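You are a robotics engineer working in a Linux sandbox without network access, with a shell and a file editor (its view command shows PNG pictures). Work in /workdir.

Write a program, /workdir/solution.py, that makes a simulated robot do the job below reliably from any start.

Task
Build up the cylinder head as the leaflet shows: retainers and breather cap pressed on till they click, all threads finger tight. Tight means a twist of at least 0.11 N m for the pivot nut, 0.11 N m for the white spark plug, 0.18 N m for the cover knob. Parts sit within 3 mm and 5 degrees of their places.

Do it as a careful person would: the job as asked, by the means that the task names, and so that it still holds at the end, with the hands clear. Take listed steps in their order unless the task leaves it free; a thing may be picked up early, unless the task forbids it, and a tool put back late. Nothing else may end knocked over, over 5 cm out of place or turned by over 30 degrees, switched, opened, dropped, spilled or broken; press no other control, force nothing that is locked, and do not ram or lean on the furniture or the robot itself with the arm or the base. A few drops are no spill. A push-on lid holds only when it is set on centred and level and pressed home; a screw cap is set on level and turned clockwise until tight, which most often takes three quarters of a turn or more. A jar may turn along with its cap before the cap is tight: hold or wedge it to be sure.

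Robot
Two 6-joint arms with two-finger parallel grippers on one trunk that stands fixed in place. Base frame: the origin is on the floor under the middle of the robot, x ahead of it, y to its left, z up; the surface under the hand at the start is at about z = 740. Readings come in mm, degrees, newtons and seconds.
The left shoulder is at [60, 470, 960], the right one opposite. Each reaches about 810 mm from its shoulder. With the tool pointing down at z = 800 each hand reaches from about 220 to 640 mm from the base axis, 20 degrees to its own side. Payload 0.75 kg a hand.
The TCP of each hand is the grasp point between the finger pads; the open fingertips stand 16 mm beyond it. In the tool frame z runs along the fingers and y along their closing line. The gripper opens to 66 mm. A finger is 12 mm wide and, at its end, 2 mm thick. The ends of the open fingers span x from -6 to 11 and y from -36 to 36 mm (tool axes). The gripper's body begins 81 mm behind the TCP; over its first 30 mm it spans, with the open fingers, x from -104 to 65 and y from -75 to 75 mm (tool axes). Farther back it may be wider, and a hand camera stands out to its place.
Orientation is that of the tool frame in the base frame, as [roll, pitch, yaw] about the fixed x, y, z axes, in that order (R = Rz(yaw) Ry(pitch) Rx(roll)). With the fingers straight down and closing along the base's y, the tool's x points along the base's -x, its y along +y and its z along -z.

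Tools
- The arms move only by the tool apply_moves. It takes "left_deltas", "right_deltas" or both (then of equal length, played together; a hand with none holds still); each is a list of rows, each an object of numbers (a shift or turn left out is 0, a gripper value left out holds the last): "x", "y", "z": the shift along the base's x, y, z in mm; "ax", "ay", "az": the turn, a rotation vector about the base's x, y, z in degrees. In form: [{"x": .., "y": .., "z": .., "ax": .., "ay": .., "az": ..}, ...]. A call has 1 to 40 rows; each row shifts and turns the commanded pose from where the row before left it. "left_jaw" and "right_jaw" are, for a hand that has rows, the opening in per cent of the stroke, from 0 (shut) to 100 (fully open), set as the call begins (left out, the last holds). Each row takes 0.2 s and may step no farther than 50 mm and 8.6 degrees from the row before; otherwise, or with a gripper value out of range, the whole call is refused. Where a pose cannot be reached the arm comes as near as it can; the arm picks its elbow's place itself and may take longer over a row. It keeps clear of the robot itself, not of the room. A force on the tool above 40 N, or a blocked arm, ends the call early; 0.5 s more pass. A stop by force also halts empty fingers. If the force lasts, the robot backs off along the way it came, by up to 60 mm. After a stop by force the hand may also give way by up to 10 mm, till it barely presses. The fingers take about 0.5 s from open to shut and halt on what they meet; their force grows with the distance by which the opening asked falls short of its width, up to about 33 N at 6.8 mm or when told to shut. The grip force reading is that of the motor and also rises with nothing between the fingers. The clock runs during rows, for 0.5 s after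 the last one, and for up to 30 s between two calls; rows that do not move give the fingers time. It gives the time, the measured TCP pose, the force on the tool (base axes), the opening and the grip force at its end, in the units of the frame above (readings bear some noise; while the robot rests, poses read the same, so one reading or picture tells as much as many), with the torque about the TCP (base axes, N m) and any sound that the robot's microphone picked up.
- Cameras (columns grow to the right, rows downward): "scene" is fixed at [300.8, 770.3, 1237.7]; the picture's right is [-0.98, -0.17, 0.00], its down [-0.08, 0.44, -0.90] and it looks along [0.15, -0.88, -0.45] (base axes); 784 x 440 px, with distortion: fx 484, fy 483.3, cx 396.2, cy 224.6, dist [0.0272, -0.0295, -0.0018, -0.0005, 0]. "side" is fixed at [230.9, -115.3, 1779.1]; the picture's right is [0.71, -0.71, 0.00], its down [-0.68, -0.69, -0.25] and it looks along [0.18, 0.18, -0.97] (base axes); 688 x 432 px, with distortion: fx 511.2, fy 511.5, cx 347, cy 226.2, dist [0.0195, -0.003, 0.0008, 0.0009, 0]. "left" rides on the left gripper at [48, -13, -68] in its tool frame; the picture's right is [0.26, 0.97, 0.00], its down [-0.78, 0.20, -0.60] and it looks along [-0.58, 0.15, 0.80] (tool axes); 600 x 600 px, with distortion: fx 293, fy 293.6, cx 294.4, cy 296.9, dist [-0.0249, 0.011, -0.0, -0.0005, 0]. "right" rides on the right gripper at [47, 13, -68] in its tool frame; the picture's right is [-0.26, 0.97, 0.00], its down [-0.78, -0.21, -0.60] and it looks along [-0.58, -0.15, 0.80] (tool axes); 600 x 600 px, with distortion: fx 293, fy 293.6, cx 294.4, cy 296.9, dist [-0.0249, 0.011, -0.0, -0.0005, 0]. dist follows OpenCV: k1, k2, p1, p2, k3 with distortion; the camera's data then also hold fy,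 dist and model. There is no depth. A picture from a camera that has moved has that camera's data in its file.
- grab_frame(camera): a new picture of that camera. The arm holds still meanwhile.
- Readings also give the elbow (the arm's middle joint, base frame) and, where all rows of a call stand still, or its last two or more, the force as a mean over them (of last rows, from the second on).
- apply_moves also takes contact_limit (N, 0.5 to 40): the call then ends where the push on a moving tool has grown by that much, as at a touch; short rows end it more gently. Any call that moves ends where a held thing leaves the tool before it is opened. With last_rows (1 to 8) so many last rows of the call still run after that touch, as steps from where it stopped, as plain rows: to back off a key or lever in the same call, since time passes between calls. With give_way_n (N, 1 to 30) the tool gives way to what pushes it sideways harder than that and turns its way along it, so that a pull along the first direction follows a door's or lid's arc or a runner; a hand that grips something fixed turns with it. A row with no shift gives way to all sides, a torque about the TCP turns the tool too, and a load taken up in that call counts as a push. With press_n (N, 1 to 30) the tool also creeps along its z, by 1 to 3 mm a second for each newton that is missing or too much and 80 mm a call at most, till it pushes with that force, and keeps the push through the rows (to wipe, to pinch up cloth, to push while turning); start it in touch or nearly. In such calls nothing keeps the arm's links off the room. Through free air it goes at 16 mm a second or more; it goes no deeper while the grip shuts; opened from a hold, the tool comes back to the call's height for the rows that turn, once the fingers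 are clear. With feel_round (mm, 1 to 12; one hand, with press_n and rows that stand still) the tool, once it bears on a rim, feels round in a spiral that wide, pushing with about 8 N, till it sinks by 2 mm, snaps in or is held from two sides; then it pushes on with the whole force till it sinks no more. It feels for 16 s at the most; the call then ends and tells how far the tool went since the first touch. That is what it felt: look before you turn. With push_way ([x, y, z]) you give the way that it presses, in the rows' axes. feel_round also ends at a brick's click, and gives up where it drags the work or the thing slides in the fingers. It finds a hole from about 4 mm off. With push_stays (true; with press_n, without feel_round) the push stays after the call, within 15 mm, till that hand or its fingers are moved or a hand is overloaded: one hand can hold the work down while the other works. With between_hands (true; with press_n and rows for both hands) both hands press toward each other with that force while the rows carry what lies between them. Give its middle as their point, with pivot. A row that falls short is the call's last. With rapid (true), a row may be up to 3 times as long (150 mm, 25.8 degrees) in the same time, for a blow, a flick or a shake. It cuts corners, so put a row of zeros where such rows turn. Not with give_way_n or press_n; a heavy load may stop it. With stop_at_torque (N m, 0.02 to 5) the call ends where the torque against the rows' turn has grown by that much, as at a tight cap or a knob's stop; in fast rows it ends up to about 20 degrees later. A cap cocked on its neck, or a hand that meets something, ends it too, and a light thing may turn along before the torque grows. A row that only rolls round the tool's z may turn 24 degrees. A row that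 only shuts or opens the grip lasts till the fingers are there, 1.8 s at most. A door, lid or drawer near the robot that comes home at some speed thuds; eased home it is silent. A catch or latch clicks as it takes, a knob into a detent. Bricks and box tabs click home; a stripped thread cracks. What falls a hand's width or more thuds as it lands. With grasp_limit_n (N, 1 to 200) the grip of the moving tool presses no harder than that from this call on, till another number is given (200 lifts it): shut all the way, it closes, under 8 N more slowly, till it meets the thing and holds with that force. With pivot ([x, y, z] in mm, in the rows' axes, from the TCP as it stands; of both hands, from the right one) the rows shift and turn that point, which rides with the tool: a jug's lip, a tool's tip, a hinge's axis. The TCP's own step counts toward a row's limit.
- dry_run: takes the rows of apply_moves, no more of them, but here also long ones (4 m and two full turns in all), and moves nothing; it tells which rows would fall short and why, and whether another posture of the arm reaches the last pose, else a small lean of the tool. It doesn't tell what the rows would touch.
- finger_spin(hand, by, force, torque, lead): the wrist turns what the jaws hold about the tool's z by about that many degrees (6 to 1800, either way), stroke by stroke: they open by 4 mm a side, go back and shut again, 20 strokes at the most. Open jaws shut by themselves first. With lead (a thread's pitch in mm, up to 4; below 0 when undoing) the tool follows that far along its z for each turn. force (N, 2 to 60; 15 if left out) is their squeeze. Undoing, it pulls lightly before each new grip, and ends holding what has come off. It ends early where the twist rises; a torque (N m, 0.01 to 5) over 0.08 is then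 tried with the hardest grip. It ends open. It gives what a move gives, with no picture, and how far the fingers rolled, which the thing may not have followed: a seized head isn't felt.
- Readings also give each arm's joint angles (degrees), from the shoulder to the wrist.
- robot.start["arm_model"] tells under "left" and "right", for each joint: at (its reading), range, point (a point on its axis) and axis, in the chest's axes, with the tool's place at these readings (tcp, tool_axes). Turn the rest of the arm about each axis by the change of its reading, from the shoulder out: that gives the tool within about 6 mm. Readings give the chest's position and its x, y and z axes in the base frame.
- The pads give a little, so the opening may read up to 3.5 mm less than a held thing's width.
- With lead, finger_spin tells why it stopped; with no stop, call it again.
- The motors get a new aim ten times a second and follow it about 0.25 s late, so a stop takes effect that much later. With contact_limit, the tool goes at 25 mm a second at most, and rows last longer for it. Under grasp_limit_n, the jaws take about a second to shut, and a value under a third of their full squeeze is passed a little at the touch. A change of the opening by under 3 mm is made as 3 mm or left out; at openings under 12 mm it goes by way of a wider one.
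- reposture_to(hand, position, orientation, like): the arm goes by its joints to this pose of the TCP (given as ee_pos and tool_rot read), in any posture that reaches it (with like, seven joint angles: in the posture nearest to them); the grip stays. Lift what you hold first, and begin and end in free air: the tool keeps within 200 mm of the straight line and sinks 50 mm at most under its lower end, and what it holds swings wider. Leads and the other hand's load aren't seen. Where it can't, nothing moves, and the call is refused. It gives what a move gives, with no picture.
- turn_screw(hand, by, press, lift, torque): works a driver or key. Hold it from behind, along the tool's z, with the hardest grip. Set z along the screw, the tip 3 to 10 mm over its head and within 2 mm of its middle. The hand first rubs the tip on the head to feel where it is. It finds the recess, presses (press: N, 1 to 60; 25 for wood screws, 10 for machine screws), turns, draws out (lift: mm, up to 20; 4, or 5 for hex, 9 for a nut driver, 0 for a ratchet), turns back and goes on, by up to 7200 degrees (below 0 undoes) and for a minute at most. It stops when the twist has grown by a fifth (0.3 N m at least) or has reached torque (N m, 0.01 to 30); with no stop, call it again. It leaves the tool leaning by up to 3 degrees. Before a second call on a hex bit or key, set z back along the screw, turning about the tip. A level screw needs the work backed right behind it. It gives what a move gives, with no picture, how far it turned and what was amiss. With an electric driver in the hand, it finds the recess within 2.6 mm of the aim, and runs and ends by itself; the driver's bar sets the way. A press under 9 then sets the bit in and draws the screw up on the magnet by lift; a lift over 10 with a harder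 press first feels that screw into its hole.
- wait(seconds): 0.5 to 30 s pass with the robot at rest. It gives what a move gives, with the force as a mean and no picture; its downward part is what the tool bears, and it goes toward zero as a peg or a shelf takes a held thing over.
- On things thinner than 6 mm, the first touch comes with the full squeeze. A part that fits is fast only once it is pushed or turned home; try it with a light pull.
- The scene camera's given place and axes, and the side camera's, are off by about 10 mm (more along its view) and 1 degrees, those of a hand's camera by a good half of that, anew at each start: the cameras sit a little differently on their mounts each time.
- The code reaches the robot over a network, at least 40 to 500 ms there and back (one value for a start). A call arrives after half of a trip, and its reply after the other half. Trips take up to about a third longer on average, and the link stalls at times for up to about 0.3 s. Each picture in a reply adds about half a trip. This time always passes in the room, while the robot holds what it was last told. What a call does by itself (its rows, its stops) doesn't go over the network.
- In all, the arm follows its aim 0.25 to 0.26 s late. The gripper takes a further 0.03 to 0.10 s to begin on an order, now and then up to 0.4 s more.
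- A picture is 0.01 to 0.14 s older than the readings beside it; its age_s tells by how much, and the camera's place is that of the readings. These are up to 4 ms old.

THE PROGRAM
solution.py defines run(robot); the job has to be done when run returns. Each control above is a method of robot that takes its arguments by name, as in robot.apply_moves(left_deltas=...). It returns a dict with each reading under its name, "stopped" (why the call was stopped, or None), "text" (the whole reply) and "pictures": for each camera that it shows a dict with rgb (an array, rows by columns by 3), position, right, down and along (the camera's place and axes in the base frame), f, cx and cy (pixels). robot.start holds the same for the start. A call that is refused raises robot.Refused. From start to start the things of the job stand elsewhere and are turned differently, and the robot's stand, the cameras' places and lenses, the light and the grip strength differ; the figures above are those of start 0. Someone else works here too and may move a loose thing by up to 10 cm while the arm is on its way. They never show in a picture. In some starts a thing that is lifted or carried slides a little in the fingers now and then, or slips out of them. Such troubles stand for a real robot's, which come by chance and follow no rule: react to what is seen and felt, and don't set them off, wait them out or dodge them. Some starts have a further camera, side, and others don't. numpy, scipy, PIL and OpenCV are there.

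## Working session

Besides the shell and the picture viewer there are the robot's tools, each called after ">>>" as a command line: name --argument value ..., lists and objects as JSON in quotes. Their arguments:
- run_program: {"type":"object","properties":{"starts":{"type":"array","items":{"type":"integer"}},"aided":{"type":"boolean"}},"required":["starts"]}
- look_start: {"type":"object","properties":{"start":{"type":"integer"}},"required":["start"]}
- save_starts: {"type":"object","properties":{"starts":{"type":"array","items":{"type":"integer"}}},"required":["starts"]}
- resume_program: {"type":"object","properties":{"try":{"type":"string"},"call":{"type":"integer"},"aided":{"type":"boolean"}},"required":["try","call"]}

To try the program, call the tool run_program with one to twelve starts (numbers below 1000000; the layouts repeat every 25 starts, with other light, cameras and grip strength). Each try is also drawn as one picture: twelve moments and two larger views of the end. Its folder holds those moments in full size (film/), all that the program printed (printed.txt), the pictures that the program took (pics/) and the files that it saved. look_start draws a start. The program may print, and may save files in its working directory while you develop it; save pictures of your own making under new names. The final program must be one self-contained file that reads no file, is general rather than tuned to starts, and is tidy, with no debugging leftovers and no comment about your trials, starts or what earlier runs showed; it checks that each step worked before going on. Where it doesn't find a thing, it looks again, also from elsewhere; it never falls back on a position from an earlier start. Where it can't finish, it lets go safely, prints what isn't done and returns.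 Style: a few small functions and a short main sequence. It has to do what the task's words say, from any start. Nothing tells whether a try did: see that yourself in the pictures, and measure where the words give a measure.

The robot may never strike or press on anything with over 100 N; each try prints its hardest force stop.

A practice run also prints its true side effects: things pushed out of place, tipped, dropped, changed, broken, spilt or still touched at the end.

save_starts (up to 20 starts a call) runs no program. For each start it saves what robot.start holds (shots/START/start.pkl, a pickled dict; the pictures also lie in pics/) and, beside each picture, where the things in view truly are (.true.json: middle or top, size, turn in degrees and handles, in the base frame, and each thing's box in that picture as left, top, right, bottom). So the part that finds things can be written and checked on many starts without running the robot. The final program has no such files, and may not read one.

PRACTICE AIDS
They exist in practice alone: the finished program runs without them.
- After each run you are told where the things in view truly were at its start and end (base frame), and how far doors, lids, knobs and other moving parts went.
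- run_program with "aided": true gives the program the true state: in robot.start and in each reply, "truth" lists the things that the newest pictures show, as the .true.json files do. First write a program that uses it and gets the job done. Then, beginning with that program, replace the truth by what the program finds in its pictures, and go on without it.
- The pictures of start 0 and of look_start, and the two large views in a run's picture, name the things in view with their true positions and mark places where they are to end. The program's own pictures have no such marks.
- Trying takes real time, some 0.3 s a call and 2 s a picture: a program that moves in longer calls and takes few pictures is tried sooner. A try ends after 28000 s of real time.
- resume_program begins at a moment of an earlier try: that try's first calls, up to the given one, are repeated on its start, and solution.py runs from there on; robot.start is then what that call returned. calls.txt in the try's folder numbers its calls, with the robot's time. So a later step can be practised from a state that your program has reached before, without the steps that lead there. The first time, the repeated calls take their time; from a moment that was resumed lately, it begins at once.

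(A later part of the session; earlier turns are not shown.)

```bash
cd /workdir && cat src/parts.py src/find.py
```

```text
from kin import *

# ---------------------------------------------------------------- the parts
# A part's frame has its origin in the middle of its underside.

UPRIGHT, FLIPPED, LYING, ON_EDGE = (turn(degrees * X) for degrees in (0, 180, 90, -90))
Grip = namedtuple("Grip", "frame width fee")


@dataclass(eq=False)
class Kind:
    name: str
    pieces: list            # corners and colour of each convex piece
    rims: list
    rests: list             # the ways it may come to lie
    grips: list
    clear: float            # heights over its place: clear of all on the head,
    entry: float            # about to enter,
    loose: float = 0        # resting loosely,
    drops: tuple = (0,)     # and how far above that it may be let go
    lean: float = 54        # of the hand, at the most, when it goes in
    topple: float = 0       # tilt from which it falls back to rest
    turns: int = 24         # how often in a full turn it looks the same
    reversible: bool = False
    coiled: bool = False    # only its outline tells its pose
    weight: float = 0       # height of its centre of mass over its middle
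    click: tuple = None     # height of its top and the fingers' gap, for pressing it on
    thread: tuple = None    # pitch, and height and width of where the fingers turn it

    def __post_init__(self):
        solids, self.tints = [corners for corners, _ in self.pieces], np.array([tint for _, tint in self.pieces])
        low, high = np.vstack(solids).min(0), np.vstack(solids).max(0)
        self.middle, self.size, self.breadth = (low + high) / 2, norm(high - low), min(high - low)
        self.shape = Shape(solids, self.rims, step=1 + (self.size > 120))
        self.shape.rows[:, 12] *= not self.coiled
        self.sketch = Shape(solids, self.rims, step=min(self.size, 2.5 * self.breadth + 15) / 12)
        corners = self.shape.corners[ConvexHull(self.shape.corners).vertices]
        self.hull = np.vstack([self.sketch.skin[:, :3], corners[::1 + (self.turns > 6)]])
        self.long = X if self.turns < 3 else Z

    def alike(self, frame):
        """The poses that can't be told from this one."""
        ends = [frame, frame @ about(self.middle, 180 * X)][:1 + self.reversible]
        return np.array([end @ pose(rotation=turn(360 * k / self.turns * Z)) for end in ends for k in range(self.turns)])

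    def nearest(self, frame, other):
        """Of the poses that can't be told from this one, that which is turned most like the other."""
        frame = min(self.alike(frame), key=lambda like: norm((like - other)[:3, :3]))
        return frame @ pose(rotation=turn(turn_vector(inv(frame) @ other) * Z * (self.turns > 6)))


def hexagon(across, bottom, top):
    return post(across / 3 ** 0.5, bottom, top, sides=6)


def lathe(*profile):
    return np.vstack([ring(radius, z) for radius, z in profile])


def bore(radius, top):
    return [ring(radius, top), ring(radius, 0)[::-1]]


def band(outer, inner, top):
    """A flat loop as convex pieces."""
    pairs = zip(outer, inner, np.roll(outer, 1, 0), np.roll(inner, 1, 0))
    return [prism(np.array(corners), top) for corners in pairs]


def grips(middle, width, headings=(0,), roll=0, fee=0):
    """The fingers close along the y of a grip's frame."""
    return [Grip(pose(middle, turn(roll * X) @ turn(heading * Z)), width, fee) for heading in headings]


SPRING = Kind("valve spring", [(lathe((8.5, 0), (9.5, 1), (9.5, 20), (8.5, 21)), BLUE)], bore(7.5, 21), [UPRIGHT, LYING],
              grips((0, 0, 15), 19) + grips((0, 0, 10.5), 21, roll=90, fee=12), clear=35, entry=35, topple=24, reversible=True, coiled=True)
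RETAINER = Kind("spring retainer", [(post(10.2, 0, 6.7), BLACK)], bore(4.1, 6.7), [UPRIGHT, LYING],
                grips((0, 0, 6.3), 20), clear=12, entry=12, loose=1, topple=44, reversible=True, click=(7.5, 12.5))
ROD = Kind("push rod", [(lathe((1, 0), (2.6, 0.8), (3.5, 2.5), (3.5, 91.5), (2.6, 93.2), (1, 94)), STEEL)], [], [LYING],
           grips((0, 0, 85), 6.5), clear=62, entry=62, lean=72, reversible=True)
ROCKER = Kind("rocker arm", [(prism(np.vstack([ring(5.4, 0, (-21.8, 0)), ring(7.7, 0, (23.5, 0))]), 10), STEEL),
                             (prism(np.vstack([ring(8.5, 0), ring(5, 0, (-12, 0), 4), ring(5, 0, (12, 0), 4)]), 10), STEEL),
                             (lathe((5.5, 10), (4.1, 12.2), (1.5, 13.3)) + 24 * X, STEEL)],
              [*bore(4.5, 10), ring(5.6, 10, (24, 0))], [UPRIGHT, LYING, ON_EDGE],
              grips((2, 0, 6.5), 16.4, (0, 180)) + grips((4, 0, 5), 10, (0, 180), roll=90)
              + grips((-19, 0, 6), 11.4, (0, 180), fee=8) + grips((21, 0, 6), 15.2, (0, 180), fee=8), clear=23, entry=23, topple=46, turns=1)
NUT = Kind("pivot nut", [(hexagon(13.6, 1.2, 12.6), YELLOW), (post(8.3, 0, 1.2), YELLOW)], bore(4.3, 12.6), [UPRIGHT, FLIPPED, LYING],
           grips((0, 0, 8.5), 13.5) + grips((0, 0, 7), 15.7, (30,), fee=8), clear=13.5, entry=13.5, loose=8, topple=22, turns=6,
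           thread=(1.25, 8.8, 13.5))
PLUG = Kind("spark plug", [(post(6.7, 1, 17.5), STEEL), (post(9.2, 17.5, 25.4), STEEL), (hexagon(20.9, 25.4, 35.3), STEEL),
                           (lathe((6, 35.3), (5.4, 69.5)), WHITE), (post(2, 69.5, 77), STEEL)], [], [turn(95 * X)],
            grips((0, 0, 44), 11.5, (0, 15, 30, 45)) + grips((0, 0, 60), 11, (0, 15, 30, 45), fee=6) + grips((0, 0, 10), 13.2, (0, 15, 30, 45), fee=6),
            clear=20, entry=20, loose=3.6, lean=100, turns=6, weight=-10, thread=(1.25, 31, 21))
GASKET = Kind("gasket", [(piece, CORK) for piece in band(plate((98, 94), 18, 0), plate((80, 76), 9, 0), 4)], [], [UPRIGHT],
              [grip for x, y, heading in ((-40.5, 38.5, 45), (-27, 42.5, 0), (0, 42.5, 0), (27, 42.5, 0), (40.5, 38.5, -45), (44.5, 0, 90))
               for grip in grips((x, y, 6.3), 9, (heading, heading + 180))], clear=58, entry=18, drops=(7, 9, 12, 16), turns=2)
COVER = Kind("rocker cover", [(prism(plate((87, 82.2), 11.7, 3), 53.5), RED), (prism(plate((98, 94), 17.6, 0), 3), RED),
                              (prism(plate((65, 35.5), 8.5, 53.5, (6.5, 0)), 65), RED)],
             [ring(3.2, 65), ring(4.6, 65, (28, 0))], [UPRIGHT], grips((0, 0, 60.5), 35, (0, 180)), clear=54, entry=7, turns=1)
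KNOB = Kind("cover knob", [(post(13.3, 65, 76), BLACK), (post(6, 59.5, 65), STEEL), (post(2.6, 0, 59.5), STEEL)], [], [turn(82 * X)],
            grips((0, 0, 69.5), 26) + grips((0, 0, 48), 5.2, fee=6), clear=62, entry=62, loose=6, lean=100, weight=12, thread=(1.0, 70, 26))
CAP = Kind("breather cap", [(lathe((8.8, 9.3), (8.8, 21.3), (6.6, 24)), YELLOW), (lathe((3.3, 0), (4.2, 1.5), (4.2, 9.3)), STEEL)], [],
           [LYING], grips((0, 0, 16), 17.5) + grips((0, 0, 12), 24, roll=90, fee=12), clear=12, entry=12, loose=0.8, lean=100, weight=4, click=(24, 0))


@dataclass(eq=False)
class Part:
    kind: Kind
    goal: np.ndarray
    pose: np.ndarray = None     # None while it isn't known
    last_seen: np.ndarray = None
    perched: bool = False       # in a holder or on the head, not lying on the ground
    placed: bool = False
    done: bool = False
    fixture: bool = False

    def solids(self):
        return [] if self.pose is None or self.fixture else moved(self.kind.shape.solids, self.pose)

    def bodies(self):
        return [] if self.pose is None or self.fixture else [apply(self.pose, corners) for corners in self.kind.shape.bodies]

    def middle(self):
        return apply(self.pose, self.kind.middle)

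    def lose(self):
        self.last_seen = self.last_seen if self.pose is None else self.middle()
        self.pose, self.perched, self.placed = None, False, False


def parts_list():
    """In the leaflet's order."""
    pairs = [(SPRING, -4, 96), (RETAINER, -4, 118.5), (ROD, 42, 38), (ROCKER, 18, 128.5), (NUT, 18, 138.6)]
    singles = [(PLUG, -54.2, 81.4), (GASKET, 18, 98), (COVER, 18, 102), (KNOB, 18, 110), (CAP, 46, 157.7)]
    parts = [Part(kind, pose((x, y, z))) for kind, x, z in pairs for y in SIDES]
    for part, y in zip((part for part in parts if part.kind is ROD), (150, 200)):
        part.pose, part.perched = pose((80.3, y, 0)), True
    return parts + [Part(kind, pose((x, 0, z))) for kind, x, z in singles]
from parts import *

# ---------------------------------------------------------------- finding things

BOARD_COLOUR = np.float32([0.5, 0.72, 0.637])
SHEET = pose((0, 0, -BOARD_THICK), np.c_[-Y, (0.5, 0, 0.866), (-0.866, 0, 0.5)])
SHEET_REDS = np.vstack([ring(9, 0, (-36, 66), 8), ring(8, 0, (83, 147), 8), ring(16, 0, (121, 55), 12)])
SHEET_EDGES = Shape([prism(plate((420, 300), 0, -2, (0, 152)), 0)], [plate((69, 67), 0, 0, (121, 48))], step=4)
STAND = np.vstack([apply(SHEET, SHEET_EDGES.corners), plate((1, 440), 0, -BOARD_THICK, (190, 0))])


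def depth_map(picture, solids):
    """For each pixel its ray, and how deep in the picture that meets one of the solids."""
    height, width = picture.rgb.shape[:2]
    grid = np.float32(np.mgrid[1.5:width:4, 1.5:height:4].T)
    matrix = np.vstack([np.c_[np.diag(picture.focal), picture.centre], Z])
    flat = cv2.undistortPoints(grid.reshape(-1, 1, 2), matrix, picture.dist)[:, 0]
    rays = np.c_[flat, np.ones(len(flat))] @ picture.pose[:3, :3].T
    depth = np.min([entry(solid, picture.pose[:3, 3], rays) for solid in solids] + [np.full(len(rays), 3000)], 0)
    return (cv2.resize(np.float32(a).reshape(*grid.shape[:2], -1), (width, height)) for a in (rays, depth))


def ground(picture, rays):
    """Masks of the pixels that should show bare board and bare table."""
    eye = picture.pose[:3, 3]
    reach = [(eye[2] - z) / np.maximum(-rays[..., 2], 1e-3) for z in (0, -BOARD_THICK)]
    top, low = ((np.abs(eye[:2] + rays[..., :2] * t[..., None] - BOARD_MIDDLE) - np.divide(BOARD_SIZE, 2)).max(2) for t in reach)
    free = cv2.erode(np.uint8(picture.depth > reach[0] - 1), np.ones((3, 3))) > 0
    return free & (top < -1), free & (top > 1) & (low > 1) & (low < 170) & (eye[0] + rays[..., 0] * reach[1] > -215)


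def log_colour(picture, board):
    """Colour in logarithms, balanced on the board's green."""
    rgb = cv2.GaussianBlur(np.float32(picture.rgb), (0, 0), 1) + 4
    green = rgb[..., 1] > 1.2 * rgb[..., 0]
    green &= board if (green & board).sum() > 500 else green
    return np.log(rgb * BOARD_COLOUR / (np.median(rgb[green], 0) if green.any() else 150 * BOARD_COLOUR))


def study(picture, solids):
    """Note, for each pixel, how far off the known things are and how much it looks like each of the parts' colours."""
    rays, picture.depth = depth_map(picture, solids + picture.fingers)
    board, table = ground(picture, rays)
    colour = log_colour(picture, board)
    red, blue = colour[..., 0] - colour[..., 1], colour[..., 2] - colour[..., 1]
    odd = colour - board[..., None] * np.log(BOARD_COLOUR)
    off_hue = np.hypot(odd[..., 0] - odd[..., 1], odd[..., 2] - odd[..., 1])
    bare, light = board | table, 0
    for blur, spread in ((75, 1.0), (37, 0.3), (25, 0.15)):
        weight = np.float32(bare * np.exp(-(off_hue / 0.12) ** 2 - ((odd[..., 1] - light) / spread) ** 2))
        total, count = (cv2.blur(cv2.blur(a, (blur, blur)), (blur, blur)) for a in (weight * odd[..., 1], weight))
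        light = (total + 0.01 * light) / (count + 0.01)
    shade = colour[..., 1] - light
    glare = board & (unit(rays)[..., 2] < -0.93) & (np.hypot(red, blue) < 0.17) & (shade < 0.25)
    maps = [cv2.dilate((blue - 0.17) / 0.1, np.ones((3, 3))), np.minimum((-blue - 0.3) / 0.12, (0.27 - red) / 0.07),
            np.min([(red - 0.19) / 0.06, (0.45 - red) / 0.06, (-blue - 0.18) / 0.08], 0), (red - 0.42) / 0.2,
            np.where(glare & (shade > -0.75), 0.4, bare * np.minimum((-shade - 0.65) / 0.25, (0.28 - np.abs(red - 0.03)) / 0.08)),
            bare * np.minimum((shade - np.where(board, -0.2, 0.03)) / 0.1, (0.22 - np.hypot(red, blue)) / 0.08)]
    unusual = np.maximum(off_hue / 0.12, np.abs(odd[..., 1] - light) / 0.17) - 1
    maps.append(bare * np.maximum(np.minimum(unusual, -np.max(maps[YELLOW:BLACK], 0)), -0.6))
    picture.tints = np.clip(maps, -1, 1).astype(np.float16)
    picture.tints[:WHITE, picture.rgb.min(2) > 235] = 0


def hide(picture, solids):
    """Take what these solids cover out of a studied picture."""
    _, depth = depth_map(picture, solids)
    covered = cv2.dilate(np.uint8(depth < picture.depth), np.ones((3, 3))) > 0
    picture.depth = np.minimum(picture.depth, depth)
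    picture.tints[:, covered] = np.minimum(picture.tints[:, covered], 0)


def spot(picture, points):
    """Pixels of points in the camera's frame, their rows and columns, and whether nothing known hides them."""
    uv = picture.pixels(points)
    u, v = (np.clip(np.rint(uv[..., k]).astype(int), 0, picture.rgb.shape[1 - k] - 1) for k in (0, 1))
    inside = (np.abs(uv[..., 0] - u) < 1) & (np.abs(uv[..., 1] - v) < 1) & (points[..., 2] > 15)
    return uv, v, u, inside & (points[..., 2] < picture.depth[v, u] + 4)


def find_leaflet(pictures):
    """The pose of the leaflet's foot, from its red drawings; None where they don't show."""
    frames = np.array([pose((x, y, 0), turn(yaw * Z)) for x in range(140, 271, 10) for y in range(-200, 201, 10) for yaw in range(-18, 19, 3)])
    score = 0
    for picture in pictures:
        _, v, u, seen = spot(picture, apply_each(inv(picture.pose) @ frames @ SHEET, SHEET_REDS))
        score = score + (seen * np.float32(picture.tints[RED, v, u])).mean(1)

    def place(x):
        return frames[score.argmax()] @ nudge((8 * x[0], 8 * x[1], 0, 0, 0, 3 * x[2]))

    x, _, _ = fit([(p, SHEET_EDGES) for p in pictures], lambda x: [inv(p.pose) @ place(x) @ SHEET for p in pictures], np.zeros(3), (14, 8, 4))
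    return place(x) if score.max() > 0.4 else None


def resting(kind, places, turns):
    """Poses with the part's middle over each place, set down on what is there, and by how much each would rock."""
    frames = np.tile(np.eye(4), (len(places), 1, 1))
    frames[:, :3, :3] = turns
    frames[:, :3, 3] = np.c_[places, np.zeros(len(places))] - turns @ kind.middle
    points = apply_each(frames, kind.hull)
    gap = points[..., 2] - floor_height(points)
    frames[:, 2, 3] -= gap.min(1)
    gap -= gap.min(1, keepdims=True)
    lever = points[..., :2] - apply_each(frames, kind.middle + [kind.weight * Z])[..., :2]
    rock = np.max([np.where(lever @ way[:2] > -1, gap, 99).min(1) for way in ring(1, 0, sides=6)], 0)
    return frames, rock


def likeness(picture, kind, frames, blur):
    """For each pose the evidence in a picture, from -1 to 1, and how much of the part would show."""
    views, skin, rows = inv(picture.pose) @ frames, kind.sketch.skin, kind.sketch.rows
    eyes = inv(views)[:, :3, 3]

    def facing(points, normals):
        return eyes @ normals.T - (points * normals).sum(1)

    def mean(values, weights):
        return np.bincount(n, values * weights, len(frames)) / (np.bincount(n, weights, len(frames)) + 1e-9)

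    area = facing(skin[:, :3], skin[:, 3:6])
    n, k = np.nonzero(area > 0)
    _, v, u, seen = spot(picture, apply_each(views, skin[:, :3])[n, k])
    colour, shown = (mean(seen * a, area[n, k]) for a in (picture.tints[kind.tints[skin[k, 6].astype(int)], v, u], 1))
    f1, f2 = (facing(rows[:, :3], rows[:, i:i + 3]) > 0 for i in (6, 9))
    n, k = np.nonzero((f1 != f2) | (f1 & (rows[:, 12] != Shape.SMOOTH)))
    points, ways = np.einsum("nij,nkj->kni", views[n, :3, :3], rows[k, :6].reshape(-1, 2, 3))
    uv, _, _, seen = spot(picture, points + views[n, :3, 3])
    miss = picture.misfit(uv, picture.pixels(points + ways + views[n, :3, 3]) - uv)
    scale = 1.5 + blur * picture.focal[0] / views[n, 2, 3].clip(30)
    return (colour + mean(seen * (1 - 2 * np.minimum(miss / scale, 1)), rows[k, 13])) / 2, shown


def evidence(pictures, kind, frames, blur):
    """Mean likeness over the pictures, in which the nearer count more."""
    total, weight = 0, 0.4
    for picture in pictures:
        near = 150 / np.maximum(norm(frames[:, :3, 3] - picture.pose[:3, 3], axis=1), 120)
        like, shown = likeness(picture, kind, frames, blur)
        total, weight = total + near * like, weight + near * shown
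    return total / weight


def sightings(pictures, kind, middle, reach):
    """Places round a middle where, seen from above, the colours lie as the part's would; best first."""
    grid = np.dstack(np.meshgrid(*[np.arange(m - r, m + r + 1, 2.0) for m, r in zip(middle, reach)], indexing="ij"))
    points = np.dstack([grid, floor_height(grid) + min(kind.breadth / 2.5, 30)])
    total, count = 0, 0.4
    for picture in pictures:
        _, v, u, seen = spot(picture, apply(inv(picture.pose), points))
        total, count = total + seen * np.float32(picture.tints[:, v, u]), count + seen
    votes, skin, half, score = np.float32(total / count), kind.shape.skin, int(kind.size / 4) + 1, -1
    for yaw in range(0, 360, 15):
        cells = np.rint((skin[:, :3] - kind.middle) @ (turn(yaw * Z) @ kind.rests[0])[:2].T / 2).astype(int) + half
        stamps = np.zeros((len(votes), 2 * half + 1, 2 * half + 1), np.float32)
        stamps[kind.tints[skin[:, 6].astype(int)], cells[:, 0], cells[:, 1]] = 1
        score = np.maximum(score, sum(cv2.filter2D(votes[k], -1, stamps[k] / stamps.sum(), borderType=cv2.BORDER_CONSTANT) for k in set(kind.tints)))
    peaks = (score >= cv2.dilate(score, np.ones((9, 9)))) & (score > 0.03)
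    found = []
    for place in grid[peaks][np.argsort(-score[peaks])]:
        if all(norm(place - other) > kind.size / 6 + 10 for other in found):
            found.append(place)
    return found


def best_views(pictures, point, count=3):
    def worth(picture):
        points = apply(inv(picture.pose), point + ring(12, 3, sides=8))
        return spot(picture, points)[3].mean() / norm(points[0])

    return [picture for picture in sorted(pictures, key=worth, reverse=True)[:count] if worth(picture) > 0]


def climb(pictures, kind, places, turns, blurs, keep):
    """Random hill climbing from each of these poses, of which fewer go on at each stage."""
    rng, propped = np.random.default_rng(0), 25 if kind.size > 45 else 7
    for blur, count in zip(blurs, keep):
        tries = max(5, 200 // len(places))
        kin = np.repeat(np.arange(len(places)), tries)
        shake = blur * rng.normal(size=(len(kin), 5)) * rng.choice((0, 0.3, 1), (len(kin), 5))
        shake[::tries] = 0
        places, turns = places[kin] + 0.7 * shake[:, :2], Rotation.from_rotvec(shake[:, 2:] * 3 / kind.size) * turns[kin]
        frames, rock = resting(kind, places, turns.as_matrix())
        usual = np.abs(frames[:, 2, 2] - kind.rests[0][2, 2]) < 0.4
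        score = evidence(pictures, kind, frames, blur) - np.minimum(rock / (propped + 10 * blur), 3 / propped) + 0.04 * usual
        best = score.reshape(-1, tries).argmax(1) + np.arange(0, len(kin), tries)
        best = best[np.argsort(-score[best])[:count]]
        places, turns = places[best], turns[best]
    return score[best[0]], frames[best[0]]


def match(pictures, kind, place):
    """The evidence for the part lying about there, and its likeliest pose."""
    pictures = best_views(pictures, np.r_[place, floor_height(place) + 5])
    leans = (0, 0.35, -0.35) if np.ptp(floor_height(place + ring(kind.size / 2, 0)[:, :2])) else (0,)
    turns = Rotation.from_matrix([turn(yaw * Z) @ turn(np.degrees(lean) * np.cross(Z, rest @ kind.long) + 0) @ rest
                                  for rest in kind.rests for lean in leans for yaw in range(0, 360, 20)])
    places = np.tile(place, (len(turns), 1))
    score, frame = climb(pictures, kind, places, turns, np.geomspace(2 + kind.size / 25, 1, 6), (40, 24, 12, 6, 3, 1))
    return compare(pictures, kind, frame) if score > -0.1 else (score, frame)


def compare(pictures, kind, frame):
    """The likeliest of a pose and those that look much like it: end for end, or rolled over."""
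    if kind in (COVER, GASKET):
        changes = [turn(yaw * Z) for yaw in range(0, 360, 90)]
    else:
        rolls = range(0, 360, 90) if kind.turns < 3 else range(0, 360 // kind.turns, 20)
        changes = [turn(flip * Y) @ turn(roll * kind.long) for flip in (0, 180) for roll in rolls]
    shifts = np.outer(np.array([0, -1, 1]) * min(kind.size / 6, 10), frame[:3, :3] @ kind.long)
    places = np.repeat(apply(frame, kind.middle) + shifts, len(changes), 0)[:, :2]
    turns = Rotation.from_matrix(np.tile(frame[:3, :3] @ changes, (len(shifts), 1, 1)))
    return climb(pictures, kind, places, turns, (2.5, 2, 1.4, 1, 0.6), (12, 6, 3, 2, 1))


def filled(picture):
    """A picture that shows only the springs, as solid blots."""
    colour, blots = log_colour(picture, False), np.zeros_like(picture.rgb)
    blue = cv2.morphologyEx(np.uint8(colour[..., 2] - colour[..., 1] > 0.2), cv2.MORPH_OPEN, np.ones((2, 2)))
    for outline in cv2.findContours(cv2.morphologyEx(blue, cv2.MORPH_CLOSE, np.ones((9, 9))), cv2.RETR_EXTERNAL, cv2.CHAIN_APPROX_SIMPLE)[0]:
        cv2.fillConvexPoly(blots, cv2.convexHull(outline), (200, 200, 200))
    return picture.repainted(blots)


def refit(kind, frame, pictures, spread, axes=None, wide=False):
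    """A pose near `frame` fitted to the pictures' edges, and the share of them that were found.

    How large the part seems tells little of how far off it is, so its scale is left free.
    """
    middle = pose(kind.middle)
    axes = pose(apply(frame, kind.middle)) if axes is None else axes
    views, x = [(filled(picture) if kind.coiled else picture, kind.shape) for picture in pictures], np.zeros(7)

    def at(x):
        return axes @ nudge(x[:6] * spread) @ inv(axes) @ frame

    def place(x):
        scaled = at(x) @ middle @ pose(rotation=np.eye(3) * (1 + x[6] * min(0.05, 1.5 / kind.size))) @ inv(middle)
        return [inv(picture.pose) @ scaled for picture in pictures]

    if wide:
        x = search(views, place, x, np.geomspace(25, 3, 9))
    x, _, share = fit(views, place, x, (8, 5, 3, 2))
    note("scale", x[6] * min(0.05, 1.5 / kind.size))  # dev
    return kind.nearest(at(x), frame), share


def track(kind, frame, picture, spread, leeway, usual=0.75, axes=None):
    """Like refit; but where less than the usual share is found, the part may have shifted by the leeway. Tells whether it has."""
    near = refit(kind, frame, [picture], spread, axes)
    far = refit(kind, frame, [picture], leeway, axes, wide=True) if near[1] < usual - 0.1 else near
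    return (*far, True) if far[1] > max(near[1] + 0.1, 0.5) else (*near, False)


def polish(kind, frame, pictures):
    """Fit a resting part closely; one that stands on flat ground is set dead level."""
    middle, axis = apply(frame, kind.middle), frame[:3, 2]
    up = Z * np.sign(axis[2])
    level = angle(axis, up) < 14 and (kind is GASKET or not np.ptp(floor_height(apply(frame, kind.hull))))
    if level:
        frame = about(middle, unit(np.cross(axis, up)) * angle(axis, up)) @ frame
        frame = resting(kind, middle[None, :2], frame[None, :3, :3])[0][0]
    frame, share = refit(kind, frame, pictures, (2, 2, 0.5, 0.05, 0.05, 8) if level else (2, 2, 1, 4, 4, 5))
    if kind.turns > 6 and not level:
        frame = frame @ pose(rotation=turn(bearing(frame[2, :2]) * Z))
    return frame, share


def overlap(a, b):
    """Whether two (kind, pose) take up the same room."""
    return any((depth_outside(moved(k1.shape.solids, f1), apply(f2, k2.sketch.skin[:, :3])) < 2).mean() > 0.25
               for (k1, f1), (k2, f2) in ((a, b), (b, a)))


def allot(leads, wanted):
    """Of the (evidence, kind, pose) leads those that fit together best, at most as many of each kind as are wanted."""
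    if not leads:
        return []
    rows = [[lead[1] is kind for lead in leads] for kind in wanted]
    clashes = [np.isin(np.arange(len(leads)), pair) for pair in itertools.combinations(range(len(leads)), 2)
               if overlap(leads[pair[0]][1:], leads[pair[1]][1:])]
    limits = LinearConstraint(np.array(rows + clashes, float), 0, [*wanted.values()] + [1] * len(clashes))
    worth = [score * kind.size ** 0.25 for score, kind, _ in leads]
    chosen = milp(-np.array(worth), constraints=limits, integrality=1, bounds=(0, 1)).x > 0.5
    return sorted(itertools.compress(leads, chosen), key=lambda lead: -lead[0])


class Scene:
    """What stands where, as far as it is known."""

    GROUPS = [COVER], [GASKET], [SPRING, NUT, CAP], [KNOB, PLUG, ROCKER, RETAINER, ROD]
    LOOKALIKES = {NUT: CAP, RETAINER: KNOB}

    def __init__(self, deck):
        self.fixtures, self.parts, self.refuted = fixtures(), parts_list(), []
        self.deck, self.stand, self.leaflet_found = deck, STAND * (1, 1.6, 1) + 170 * X, False
        self.furniture = [faces(corners) for corners in (TABLE, TUB, deck)]

    @property
    def leaflet(self):
        return faces(self.stand)

    def relief(self, *but):
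        bodies = [body for part in self.parts if part not in but for body in part.bodies()]
        return Relief([*self.fixtures.bodies, TUB, self.deck, self.stand, *bodies])

    def part_solids(self, *but):
        return [solid for part in self.parts if part not in but for solid in part.solids()]

    def obstacles(self, *but):
        return [*self.fixtures.solids, *self.furniture, self.leaflet, *self.part_solids(*but)]

    def screen(self, picture, part):
        """Note in a picture all that may hide this part."""
        picture.blind = moved(picture.fingers + self.obstacles(part), inv(picture.pose))

    def take_in(self, cover):
        """Once the cover is on, the cameras go by it, and what goes into it follows it."""
        self.fixtures, cover.fixture = fixtures(cover.bodies(), [apply(cover.pose, rim) for rim in cover.kind.rims]), True
        for part in self.parts[self.parts.index(cover) + 1:]:
            part.goal = pose((cover.pose @ inv(cover.goal) @ part.goal)[:3, 3])

    def place_leaflet(self, pictures):
        for picture in pictures:
            picture.blind = moved(picture.fingers + self.fixtures.solids, inv(picture.pose))
            study(picture, self.fixtures.solids + self.furniture)
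        found = find_leaflet(pictures)
        if found is not None:
            self.stand, self.leaflet_found = apply(found, STAND), True

    def leads(self, kind, pictures, places, least):
        """Evidence, kind and pose for each place at which such a part may lie."""
        for place in places:
            score, frame = match(pictures, kind, place)
            doubts = sum(other is kind and norm(apply(frame, kind.middle) - where) < 15 for other, where in self.refuted)
            doubts += self.leaflet_found and depth_outside([self.leaflet], apply(frame, kind.hull)).min() < -7
            if score > least:
                yield score * 0.3 ** doubts, kind, frame

    def locate(self, parts, pictures, middle=(20, 0), reach=(240, 450), hints=(), least=0.02):
        """Look for these parts in the pictures; one that isn't there is left without a pose."""
        for part in parts:
            part.lose()
        for picture in pictures:
            study(picture, [*self.fixtures.solids, *self.furniture, self.leaflet])
            hide(picture, self.part_solids())
            self.screen(picture, None)
        for group in self.GROUPS:
            wanted, leads = Counter(part.kind for part in parts if part.kind in group), []
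            for kind, count in wanted.items():
                places = sightings(pictures, kind, middle, reach)[:2 if hints else 4 + count]
                leads += self.leads(kind, pictures, [*hints, *places], least)
            for score, kind, frame in allot(leads, wanted):
                part = next(part for part in parts if part.kind is kind and part.pose is None)
                part.pose, _ = polish(kind, frame, best_views(pictures, apply(frame, kind.middle)))
                part.score = score  # dev
                for picture in pictures:
                    hide(picture, part.solids())

    def confirm(self, part, picture):
        """Check in a close picture that the part is where it was believed to be, and how it lies."""
        kind, place = part.kind, part.middle()
        if part.perched:
            part.pose, share, _ = track(kind, part.pose, picture, (1, 1, 1, 1, 1, 3), (5, 5, 4, 8, 8, 15))
            if share < 0.4:
                part.lose()
        else:
            rivals = {other: other.pose for other in self.parts if other.kind is self.LOOKALIKES.get(kind) and not other.perched}
            self.locate([part, *rivals], [picture], place[:2], [20 + kind.size / 2] * 2, [place[:2]], least=0.12)
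            for other, former in rivals.items():
                other.pose = other.pose if part.pose is None and other.pose is not None else former
        if part.pose is None:
            self.refuted.append((kind, place))
        return part.pose is not None
```

```bash
cd /workdir && cat src/arm.py src/plan.py
```

```text
from find import *

# ---------------------------------------------------------------- moving and looking

SLACK = np.array([0.22, 0.6, 0.42, 0.08, 0.05, 0.17])
STIFFNESS = np.array([43, 265, 227, 10, 37, 10])
JOG = np.array([0, 0, 0, 0, 0, 3])  # a brief roll makes the arm take up the smallest of steps
PAD = np.array([3.5, 0, 10])


class Setback(Exception):
    """A step went otherwise than planned."""


def sag(q):
    return np.array([0, -norm(forward(q)[:2, 3]) / 445, -0.6 * np.sin(np.radians(q[1] + q[2])), 0, 0, 0])


def slab(profile, half_width):
    return np.array([(x, y, z) for x, z in profile for y in (-half_width, half_width)], float)


HOUSING = Shape([slab([(-19, -81), (19, -81), (-19, -106), (19, -106)], 76),
                 slab([(19, -84), (54, -81), (65, -92), (54, -103), (19, -100)], 26),
                 slab([(-32, -100), (32, -100), (-32, -225), (32, -225)], 32),
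                 slab([(-32, -122), (-102, -104), (-120, -132), (-32, -160)], 27)], step=9)
BODY = np.vstack([HOUSING.corners, HOUSING.rows[:, :3], HOUSING.skin[HOUSING.skin[:, 5] > -0.5, :3]])
FINGER_RINGS = np.array([fingers(0, length)[0][4:] for length in (0, 0.15, 0.3, 0.5, 0.75, 1, 1.3, 1.6, 1.9, 2.2)])
FINGER = np.vstack([*FINGER_RINGS, *(FINGER_RINGS + np.roll(FINGER_RINGS, 1, 1)) / 2])


def finger_points(gap):
    """Points all over both fingers, tips first, for one gap or for each of several."""
    one = FINGER + np.multiply.outer(gap, [Y / 2])
    return np.stack([one, one * (1, -1, 1)], -2).reshape(*np.shape(gap), -1, 3)


def away(tool):
    """The steepest way up that passes between the fingers."""
    return unit(Z - tool[2, 1] * tool[:3, 1])


def raised(q, rise):
    """Joints with the wrist that much higher, and drawn in where the reach ends."""
    tool = forward(q)
    wrist = tool[:3, 3] - HAND * tool[:3, 2] + rise * Z
    out = norm(wrist[:2])
    wrist[:2] *= min(out - 0.25 * rise, np.sqrt(max(590 ** 2 - wrist[2] ** 2, 0))) / out
    high = inverse(pose(wrist + HAND * tool[:3, 2], tool[:3, :3]))
    return np.r_[high[:3], q[3], np.clip(q[4] + (q - high)[1:3].sum() * (abs(q[3]) < 45), *LIMITS[4]), q[5]]


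class Arm:
    """One arm and its camera. Poses are in the work frame; `hold` is that of the held part in the tool's."""

    def __init__(self, robot, side):
        self.robot, self.side, start = robot, side, robot.start
        self.shoulder = np.round(np.add(start["chest position"], start["arm_model"][side]["point"][1]))
        self.held, self.parked, self.clicks, self.whim = None, False, 0, np.zeros(6)
        self.read(start)
        self.aim, self.bias, self.command = self.q, np.zeros(6), None
        self.mount = inv(pose(self.shoulder) @ forward(self.q)) @ Picture(start["pictures"][side]).pose

    def set_out(self, work, scene):
        self.scene, self.cal = scene, Calibration(pose(-self.shoulder) @ work, self.mount)
        self.anchor()
        self.look(fit_fingers=True)

    def read(self, reply):
        roll, pitch, yaw = reply[self.side + "_tool_rot"]
        q = inverse(pose(reply[self.side + "_ee_pos"] - self.shoulder, turn(yaw * Z) @ turn(pitch * Y) @ turn(roll * X)))
        told = np.array(reply[self.side + "_joint angles"])[[0, 1, 3, 4, 5, 6]]
        told = told * ((-1, 1, 1, -1, 1, -1) if self.side == "left" else 1)
        self.q = told if np.abs(q - told).max() > 0.5 else q
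        self.gap, self.reply = reply[self.side + "_finger_gap"], reply
        self.clicks += any(sound in str(reply.get("heard")) for sound in ("snap", "click"))

    @property
    def tool(self):
        return self.cal.tool(self.q)

    @property
    def load(self):
        """The pose of the held part."""
        return self.tool @ self.hold

    def joints(self, tools):
        """The readings at which the tool truly has these poses."""
        return inverse(inv(self.cal.base()) @ tools) - self.cal.offset()

    def call(self, name, **arguments):
        try:
            self.read(getattr(self.robot, name)(**arguments))
        except self.robot.Refused as refusal:
            raise Setback(str(refusal)) from None
        return self.reply["stopped"]

    def anchor(self):
        """Moves are relative to a commanded pose that no reading shows; this sets it to a known one."""
        self.aim, self.command = self.q, forward(self.q + sag(self.q) + self.bias)
        turns = Rotation.from_matrix(self.command[:3, :3]).as_euler("xyz", degrees=True)
        self.call("reposture_to", hand=self.side, position=list(self.command[:3, 3] + self.shoulder),
                  orientation=list(turns), like=self.reply[self.side + "_joint angles"])

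    def move(self, path, pace=1.0, pause=0, rest=1, jaw=None, push=np.zeros(6), learn=0.4, **options):
        """Run through joint targets, leading each joint by its friction's slack, and at last by `push`.

        The share `learn` of what the joints then fall short is put down to sag and not to a touch.
        """
        start, here, aims = self.q, self.q, [self.aim]
        for n, q in enumerate(path):
            q = q + push * (n == len(path) - 1)
            first, last = aims[-1], q + np.sign(q - here) * (np.abs(q - here) > 0.04) * SLACK
            way = inv(forward(first)) @ forward(last)
            count = int(max(norm(way[:3, 3]) / 36, np.abs(last - first).sum() / 14, norm(turn_vector(way)) / 6.5) / pace) + 1
            aims += [first + (last - first) * (k + 1) / count for k in range(count)]
            here = q
        if len(path) and np.abs(aims[-1] - aims[-2]).max() < 2 and learn:
            aims.insert(-1, aims[-1] + JOG)
        poses = [self.command] + [forward(q + sag(q) + self.bias) for q in aims[1:]]
        steps = [np.r_[(b - a)[:3, 3], turn_vector(b @ inv(a))] for a, b in zip(poses, poses[1:])]
        rows = [{}] * pause + [dict(zip(("x", "y", "z", "ax", "ay", "az"), map(float, row))) for row in steps] + [{}] * rest
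        if jaw is not None:
            options[self.side + "_jaw"] = float(np.clip(100 * jaw / STROKE, 0, 100))
        if pace > 1:
            options["rapid"] = True
        for k in range(0, len(rows), 40):
            if stop := self.call("apply_moves", **{self.side + "_deltas": rows[k:k + 40]}, **options):
                self.anchor()
                raise Setback(stop)
        self.aim, self.command = aims[-1], poses[-1]
        stirred = np.where(np.abs(self.q - start) > 0.05, 1, 0.5)
        self.bias = np.clip(self.bias + learn * stirred * np.clip(here - self.q, -1, 1), -1, 1)

    def grip(self, gap):
        self.move([], rest=3, jaw=gap, learn=0)

    def relax(self):
        """Stop pressing on whatever the hand touches."""
        if (np.abs(self.aim - self.q) - SLACK).max() > 0.3:
            self.move([self.q], learn=0)

    def lean_on(self, force, point):
        """How far each joint must be aimed beyond its place for a point of the tool to push with this force."""
        here = apply(self.tool, point)
        levers = [(apply(self.cal.tool(self.q + np.degrees(1e-3) * e), point) - here) for e in np.eye(6)]
        return np.degrees(np.array(levers) @ force / STIFFNESS)

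    def steer(self, goal, point=PAD, leeway=1.0):
        """Joint targets that bring a point of the tool to its place, sparing the large, sticky joints."""
        def miss(q):
            tool = self.cal.tool(q)
            return np.r_[apply(tool, point) - apply(goal, point), turn_vector(tool @ inv(goal))] / (0.2, 0.2, leeway / 2, 0.6, 0.6, 0.6)

        exact, options = self.through([goal])[0], []
        rate = np.transpose([(miss(exact + 0.1 * e) - miss(exact)) * 10 for e in np.eye(6)])
        for large in itertools.product((False, True), repeat=3):
            free = np.r_[large, True, True, True]
            q = np.where(free, exact, self.q)
            q[free] -= np.linalg.solve(rate[:, free].T @ rate[:, free] + np.eye(free.sum()) / 4, rate[:, free].T @ rate @ (q - exact))
            options.append((norm(rate @ (q - exact)) ** 2 + free @ (5, 2, 8, 0, 0, 0), q))
        return min(options, key=lambda option: option[0])[1]

    def through(self, tools):
        path = self.joints(np.array(tools))
        if not allowed(path).all() or np.abs(np.diff(path, axis=0)).max(initial=0) > 90:
            raise Setback("a pose is out of reach")
        return path

    def line(self, goal):
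        """Joint targets along the straight way to a pose."""
        start = self.tool
        shift, spin = (goal - start)[:3, 3], turn_vector(goal @ inv(start))
        count = int(max(norm(shift) / 20, norm(spin) / 6)) + 1
        return self.through([pose(start[:3, 3] + t * shift, turn(t * spin) @ start[:3, :3]) for t in np.arange(1, count + 1) / count])

    def rise(self, height):
        """Up from the work, making sure that the hand does get there."""
        goal = lifted(self.tool, height, Z if self.held else away(self.tool))
        for _ in range(3):
            self.move(self.line(goal) if allowed(self.joints(goal)) else [raised(self.q, height)], learn=0)
            if (goal - self.tool)[2, 3] < 8:
                return
        raise Setback("the hand does not come free")

    def travel(self, goal, jaw=None):
        """Go to joint angles by the lowest way that keeps clear of the room."""
        points = np.vstack([BODY, finger_points(round(self.gap)), finger_points(round(jaw or self.gap))])
        if self.held:
            points = np.vstack([points, apply(self.hold, self.held.kind.hull)])
        solids = self.scene.obstacles(self.held)

        def room(q):
            return depth_outside(solids, apply(self.cal.tool(q), points)).min()

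        if room(self.q) < 5:
            self.rise(40)
        need = max(1, min(22, room(self.q) - 3, room(goal) - 3))
        for up, down in sorted(itertools.product((0, 40, 80, 130, 190, 260), repeat=2), key=sum):
            path = [raised(self.q, up)] * (up > 0) + [raised(goal, down)] * (down > 0) + [goal]
            legs = zip([self.q] + path, path)
            if all(room(a + t * (b - a)) > need for a, b in legs for t in np.linspace(0, 1, int(np.abs(b - a).max() / 2) + 2)):
                return self.move(path, jaw=jaw, rest=2, learn=0.2)
        raise Setback("there is no free way")

    def park(self):
        self.travel(np.array([-10 * np.sign(self.shoulder[1]), -25, 125, 0, 70, 0]))
        self.parked = True

    def snap(self):
        picture = Picture(self.robot.grab_frame(camera=self.side)["pictures"][self.side])
        q = inverse(pose(-self.shoulder) @ picture.pose @ inv(self.mount))
        if np.abs(q - self.q).max() < 2:
            self.q = q
        self.cal.travel(self.q)
        return picture

    def look(self, part=None, fit_fingers=False):
        """A picture for seeing that part; its pose is fitted to the fixtures in it."""
        picture, cal = self.snap(), self.cal
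        if fit_fingers:
            cal.learn(picture, finger_outline(self.gap), lambda s: inv(cal.seat(s)), 0.82)
        hand = [faces(finger) for finger in fingers(self.gap, 2.2, 0.5)]
        load = moved(self.held.kind.shape.solids, self.hold) if self.held else []
        others = moved(self.scene.part_solids(self.held), inv(self.tool))
        picture.blind = moved(hand + load + others, inv(cal.seat()))
        cal.loosen(0.1)
        picture.share = cal.learn(picture, self.scene.fixtures, lambda s: inv(cal.tool(self.q, s) @ cal.seat(s)))
        if picture.share is not None and picture.share < 0.5:
            before = cal.spread
            cal.loosen(8)
            picture.share = cal.learn(picture, self.scene.fixtures, lambda s: inv(cal.tool(self.q, s) @ cal.seat(s)), 0.72)
            cal.spread = cal.spread if picture.share > 0.72 else before
        picture.pose, picture.fingers = self.tool @ cal.seat(), moved(hand, self.tool)
        self.scene.screen(picture, part)
        note("look", self, picture, part)  # dev
        return picture
from arm import *

# ---------------------------------------------------------------- choosing grips

HOVER, STEEPEST = 50, 56
# The tool's pose in the part's frame as the fingers come, and when they have squared the part up.
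Grasp = namedtuple("Grasp", "tool hold width gap fee")
Ends = namedtuple("Ends", "poses fees lift lean final")     # where a part may be let go
Plan = namedtuple("Plan", "cost arm start grasp ends", defaults=(np.inf, None, None, None, None))


def leaning(frame, lean, spot=PAD):
    """The tool pointing down a frame's z, with a spot of it at the origin; a positive lean lowers the camera."""
    return frame @ pose(rotation=turn(-lean * Y) @ DOWN) @ pose(-spot)


def spun(frame, count=24):
    """A pose turned step by step clockwise round its z."""
    return np.array([frame @ pose(rotation=turn(-360 * k / count * Z)) for k in range(count)])


def span(kind, tools, margin):
    """How wide the fingers must be, at each of these poses in the part's frame, to keep a margin from it."""
    skin = kind.shape.skin[:, :3]
    x, y, z = apply_each(inv(tools), np.vstack([skin[::1 + len(skin) // 700], kind.hull])).transpose(2, 0, 1)
    back = (15 - z).clip(0)
    swept = (z < 15 + margin) & (x > -1.3 - 0.36 * back - margin) & (x < 8.4 + 0.19 * back + margin)
    return 2 * (np.where(swept, np.abs(y) - 0.1 * back, 0).max(1) + margin)


@cache
def grasps(kind, askew=False):
    """The ways to take a part in which both fingers bite, and touch it only where they should; as one Grasp of arrays."""
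    leans = np.array([leaning(np.eye(4), lean, PAD + back * Z) for back in (0, 2.2, 4.5) for lean in range(-180, 180, 9)])
    slants = (0, 10, -10, 20, -20, 32, -32, 46, -46, 60, -60)
    skews = list(itertools.product(slants[:5], [0], slants) if kind.turns < 3 else itertools.product(slants, [0], [0]))
    found = []
    for grip in kind.grips:
        holds = grip.frame @ leans
        snug = np.flatnonzero(span(kind, holds, 0) < grip.width + 4)
        pads = np.array([[(x, side * (grip.width / 2 - 3), z) for x in (0, 3.5, 7) for z in (13.8, 11)] for side in (1, -1)])
        for skew in skews if askew else skews[:1]:
            tools = grip.frame @ pose(rotation=turn(skew)) @ leans[snug]
            bite = np.max([depth_outside(kind.shape.solids, apply_each(tools, pad)).min(1) for pad in pads], 0)
            gaps, fee = span(kind, tools, 1.5).clip(grip.width + 3), grip.fee + 50 * np.tanh(norm(skew) / 45) ** 2 + abs(skew[0]) / 3
            for k, more in itertools.product(np.flatnonzero((bite < 0.3) & (gaps < STROKE - 4)), (9, 4)):
                found.append((tools[k], holds[snug[k]], grip.width, min(gaps[k] + more, STROKE), fee + snug[k] // 40))
    return Grasp(*map(np.array, zip(*found)))


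def strain(arm, tools, lift=HOVER, lean=STEEPEST):
    """How awkward each pose is for the arm, which must be able to rise from it and may lean that far."""
    costs, tilt = np.full(len(tools), np.inf), angle(tools[:, :3, 2], -Z)
    k = np.flatnonzero((tilt < lean + 0.5) & (norm(tools[:, :3, 3] - HAND * tools[:, :3, 2] - arm.cal.base()[:3, 3], axis=1) < 620))
    if len(k):
        q, high = arm.joints(np.vstack([tools[k], lifted(tools[k], lift)])).reshape(2, -1, 6)
        free = allowed(q, 5) & allowed(high, 3) & (np.abs(q - high).max(1) < 50)
        k, q, elbow = k[free], q[free], np.minimum(q, high + 6)[free, 2]
        overhead = angle(tools[k, :3, :3] @ (PAD - arm.mount[:3, 3]), -Z)
        costs[k] = (np.maximum(50 - elbow, 0) / 12) ** 2 + (q[:, 3] / 70) ** 2 + (26 / q[:, 4]) ** 4 + (q[:, 5] / 130) ** 4
        costs[k] += (tilt[k] / 22) ** 2 + 3 * np.exp(-(overhead / 15) ** 2) + np.abs(q - arm.q).sum(1) / 150 + 6 * np.sin(q @ arm.whim) ** 2
    return costs


def cramp(relief, tools, gaps):
    """How near the hand comes to things on its way down to each of these poses."""
    points, ways = apply_each(tools, finger_points(gaps)), unit(Z - tools[:, 2, 1:2] * tools[:, :3, 1])[:, None]
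    body, touch = relief.room(apply_each(tools, BODY)), relief.room(points)
    finger = np.min([relief.room(points + height * ways) for height in (6, 15, 40)], 0)
    cost = 40 / body.clip(1) ** 1.4 + 8 / finger.clip(0.5) + 20 * (0.4 - touch).clip(0)
    return np.where((body >= 3) & (touch >= -1.5) & (finger >= 0) & (points[..., 2] > floor_height(points)).all(1), cost, np.inf)


def cheapest(arm, relief, tools, gap, fees=0, lift=HOVER, lean=STEEPEST, limit=np.inf):
    """The cost and the number of the best of these poses of the tool, if that is under the limit."""
    costs, best = fees + strain(arm, tools, lift, lean), (limit, None)
    for batch in np.array_split(np.argsort(costs), range(20, len(costs), 200)):
        batch = batch[costs[batch] + 1.5 < best[0]]
        if not len(batch):
            break
        best = min(best, *zip(costs[batch] + cramp(relief, tools[batch], gap), batch), key=lambda found: found[0])
    return best if best[1] is not None else (np.inf, None)


def giving(arm, relief, ends, hold, width, limit=np.inf):
    return cheapest(arm, relief, ends.poses @ hold, width + 5, ends.fees, ends.lift, ends.lean, limit)


def takings(arm, relief, part, grasp):
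    """The cost, the part's pose and the grasp's number for each way in which the arm can take it, the cheap ones first."""
    starts, count = part.kind.alike(part.pose), len(grasp.fee)
    tools = (starts[:, None] @ grasp.tool).reshape(-1, 4, 4)
    costs, ready = strain(arm, tools) + np.tile(grasp.fee, len(starts)), []
    order = np.argsort(costs)[:np.isfinite(costs).sum()]
    for n in range(0, len(order), 400):
        batch, bound = order[n:n + 400], costs[order[n + 400]] + 1.5 if n + 400 < len(order) else np.inf
        ready = sorted([*ready, *zip(costs[batch] + cramp(relief, tools[batch], grasp.gap[batch % count]), batch)])
        yield from ((cost, starts[k // count], k % count) for cost, k in ready if cost < bound)
        ready = [(cost, k) for cost, k in ready if bound <= cost < np.inf]


def goal_ends(part):
    """The poses from which a part settles into its place."""
    kind = part.kind
    seats = spun(part.goal, 24 if kind.turns > 2 else kind.turns)
    poses = np.vstack([lifted(seats, kind.loose + drop) for drop in kind.drops])
    fees = np.repeat(np.subtract(kind.drops, kind.drops[0]), len(seats)) * 2.0
    return Ends(poses, fees, kind.clear + 15 - kind.loose - kind.drops[0], kind.lean, True)


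def free_spots(arms, relief, kind):
    """A few bare spots of the board: those that suit both arms, and those that suit each."""
    spots = np.mgrid[-160:101:10, -335:336:10, 0:1].reshape(3, -1).T * 1.0
    taken = relief.tops[1].reshape(relief.SIZE) > 0.5
    room = cv2.distanceTransform(np.uint8(~taken), cv2.DIST_L2, 5)[tuple(relief.cells(spots).T)] * relief.CELL
    free = (room > kind.breadth / 2 + 20) & (np.abs(spots[:, :2] - BOARD_MIDDLE) < np.divide(BOARD_SIZE, 2) - 15 - kind.size / 6).all(1)
    spots, crowding = spots[free, :2], np.maximum(kind.size / 2 + 35 - room[free], 0)
    reach = [np.abs(norm(spots - arm.cal.base()[:2, 3], axis=1) - 430) + 2 * crowding for arm in arms]
    chosen = []
    for cost, count in zip([np.max(reach, 0), *reach], (4, 6, 8)):
        for spot in spots[np.argsort(cost)]:
            if len(chosen) < count and all(norm(spot - other) > 50 for other in chosen):
                chosen.append(spot)
    return chosen


def aside_ends(arms, scene, part):
    """The poses in which a part may be set aside, each with the cost of bringing it from there to its place."""
    kind, relief, goal = part.kind, scene.relief(part), goal_ends(part)
    rests = [rest for rest in kind.rests if angle(rest[:, 2], Z) < 130 and (rest is kind.rests[0] or angle(part.pose[:3, 2], Z) > 55)]
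    stands = [(spot, turn(yaw * Z), rest) for spot in free_spots(arms, relief, kind) for yaw in range(0, 360, 30) for rest in rests]
    stands = [(spot, yaw, rest) for spot, yaw, rest in stands
              if relief.room(apply_each(lifted(resting(kind, spot[None], (yaw @ rest)[None])[0], 9), kind.hull)) >= 4.5]
    if not stands:
        raise Setback("there is no free spot on the board")
    spots, yaws, rests = map(np.array, zip(*stands))

    def poses(tilt):
        frames = resting(kind, spots, yaws @ turn(tilt * X) @ rests)[0]
        return (frames[:, None] @ kind.alike(np.eye(4))).reshape(-1, 4, 4)

    settled, onward, plain = poses(0), 100 + angle(rests[:, :, 2], Z), grasps(kind)
    for arm, (_, hold, width, gap, fee) in itertools.product(arms, list(zip(*plain))[::2]):
        cost = fee + giving(arm, relief, goal, hold, width)[0]
        if cost < np.inf:
            tools = settled @ hold
            low = apply_each(tools, np.vstack([finger_points(gap)[:8], HOUSING.corners - 5 * Z]))[..., 2].min(1) < 0.3
            onward = np.minimum(onward, cost + np.where(low, np.inf, strain(arm, tools)).reshape(len(spots), -1).min(1))
    tilts = np.unique(np.array([-1, -0.5, 0, 0.5, 1]) * kind.topple)
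    fees = [np.repeat(onward, len(settled) // len(spots)) + abs(tilt) / 4 for tilt in tilts]
    return Ends(np.vstack([poses(tilt) for tilt in tilts]), np.concatenate(fees) + 14, 45, STEEPEST, False)


def transfer(arms, scene, part, ends, grasp, best=Plan()):
    """The best plan for taking the part to one of the ends."""
    before, after = scene.relief(), scene.relief(part)
    for arm in arms:
        tried = set()
        for cost, start, k in takings(arm, before, part, grasp):
            if cost + ends.fees.min() + 1.5 >= best.cost or len(tried) > 150:
                break
            if grasp.hold[k].tobytes() not in tried:
                tried.add(grasp.hold[k].tobytes())
                cost += giving(arm, after, ends, grasp.hold[k], grasp.width[k], best.cost - cost)[0]
                best = Plan(cost, arm, start, Grasp(*[column[k] for column in grasp]), ends) if cost < best.cost else best
    return best


def choose(arms, scene, part):
    """Straight to its place if that goes well, or else by way of a spot on the board."""
    plan = transfer(arms, scene, part, goal_ends(part), grasps(part.kind))
    if plan.cost > 32:
        plan = transfer(arms, scene, part, goal_ends(part), grasps(part.kind, True), plan)
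        with suppress(Setback):
            plan = transfer(arms, scene, part, aside_ends(arms, scene, part), grasps(part.kind, True), plan)
    if plan.arm is None:
        raise Setback("no hand can take the " + part.kind.name)
    return plan


def approach(arms, relief, tools, gap, fees=0):
    """The better arm for these poses of the tool, and its best one."""
    cost, k, arm = min(((*cheapest(arm, relief, tools, gap, fees, lift=40), arm) for arm in arms), key=lambda found: found[0])
    return (arm, tools[k]) if cost < np.inf else (None, None)


def vantage(arms, scene, point, distance):
    """An arm and a pose from which its camera has a good view of a point, past the fingers."""
    spot = apply(arms[0].mount, distance * unit((0, -0.36, 1))) * (1, 0, 1)
    tools = np.vstack([leaning(spun(pose(point), 18), lean, spot) for lean in (0, 12, 24, 36)])
    eyes = apply_each(tools, arms[0].mount[None, :3, 3])[:, 0]
    hidden = np.any([behind(solid, point + 12 * Z, eyes) for solid in scene.obstacles()], 0)
    return approach(arms, scene.relief(), tools, STROKE, 20 * hidden)


def stroke(arms, scene, part):
    """An arm, and poses of its tool in the part's frame that turn it clockwise as far as goes well."""
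    (_, height, width), relief, options = part.kind.thread, scene.relief(part), [(np.inf, None, None)]
    for arm, lean in itertools.product(arms, range(0, 37, 6)):
        tools = leaning(spun(pose(height * Z)), lean)
        placed = pose(part.goal[:3, 3], part.pose[:3, :3]) @ tools
        costs, q = strain(arm, placed, 40) + cramp(relief, placed, 1.16 * width + 7) + lean / 6, arm.joints(placed)
        for first, count in itertools.product(range(24), (4, 8, 12, 16)):
            span = (first + np.arange(count + 1)) % 24
            if np.abs(np.diff(q[span], axis=0)).max() < 40:
                options.append((costs[span].mean() + 40 / count, arm, tools[span]))
    cost, arm, tools = min(options, key=lambda option: option[0])
    if arm is None:
        raise Setback("no hand can turn the " + part.kind.name)
    return arm, tools
```

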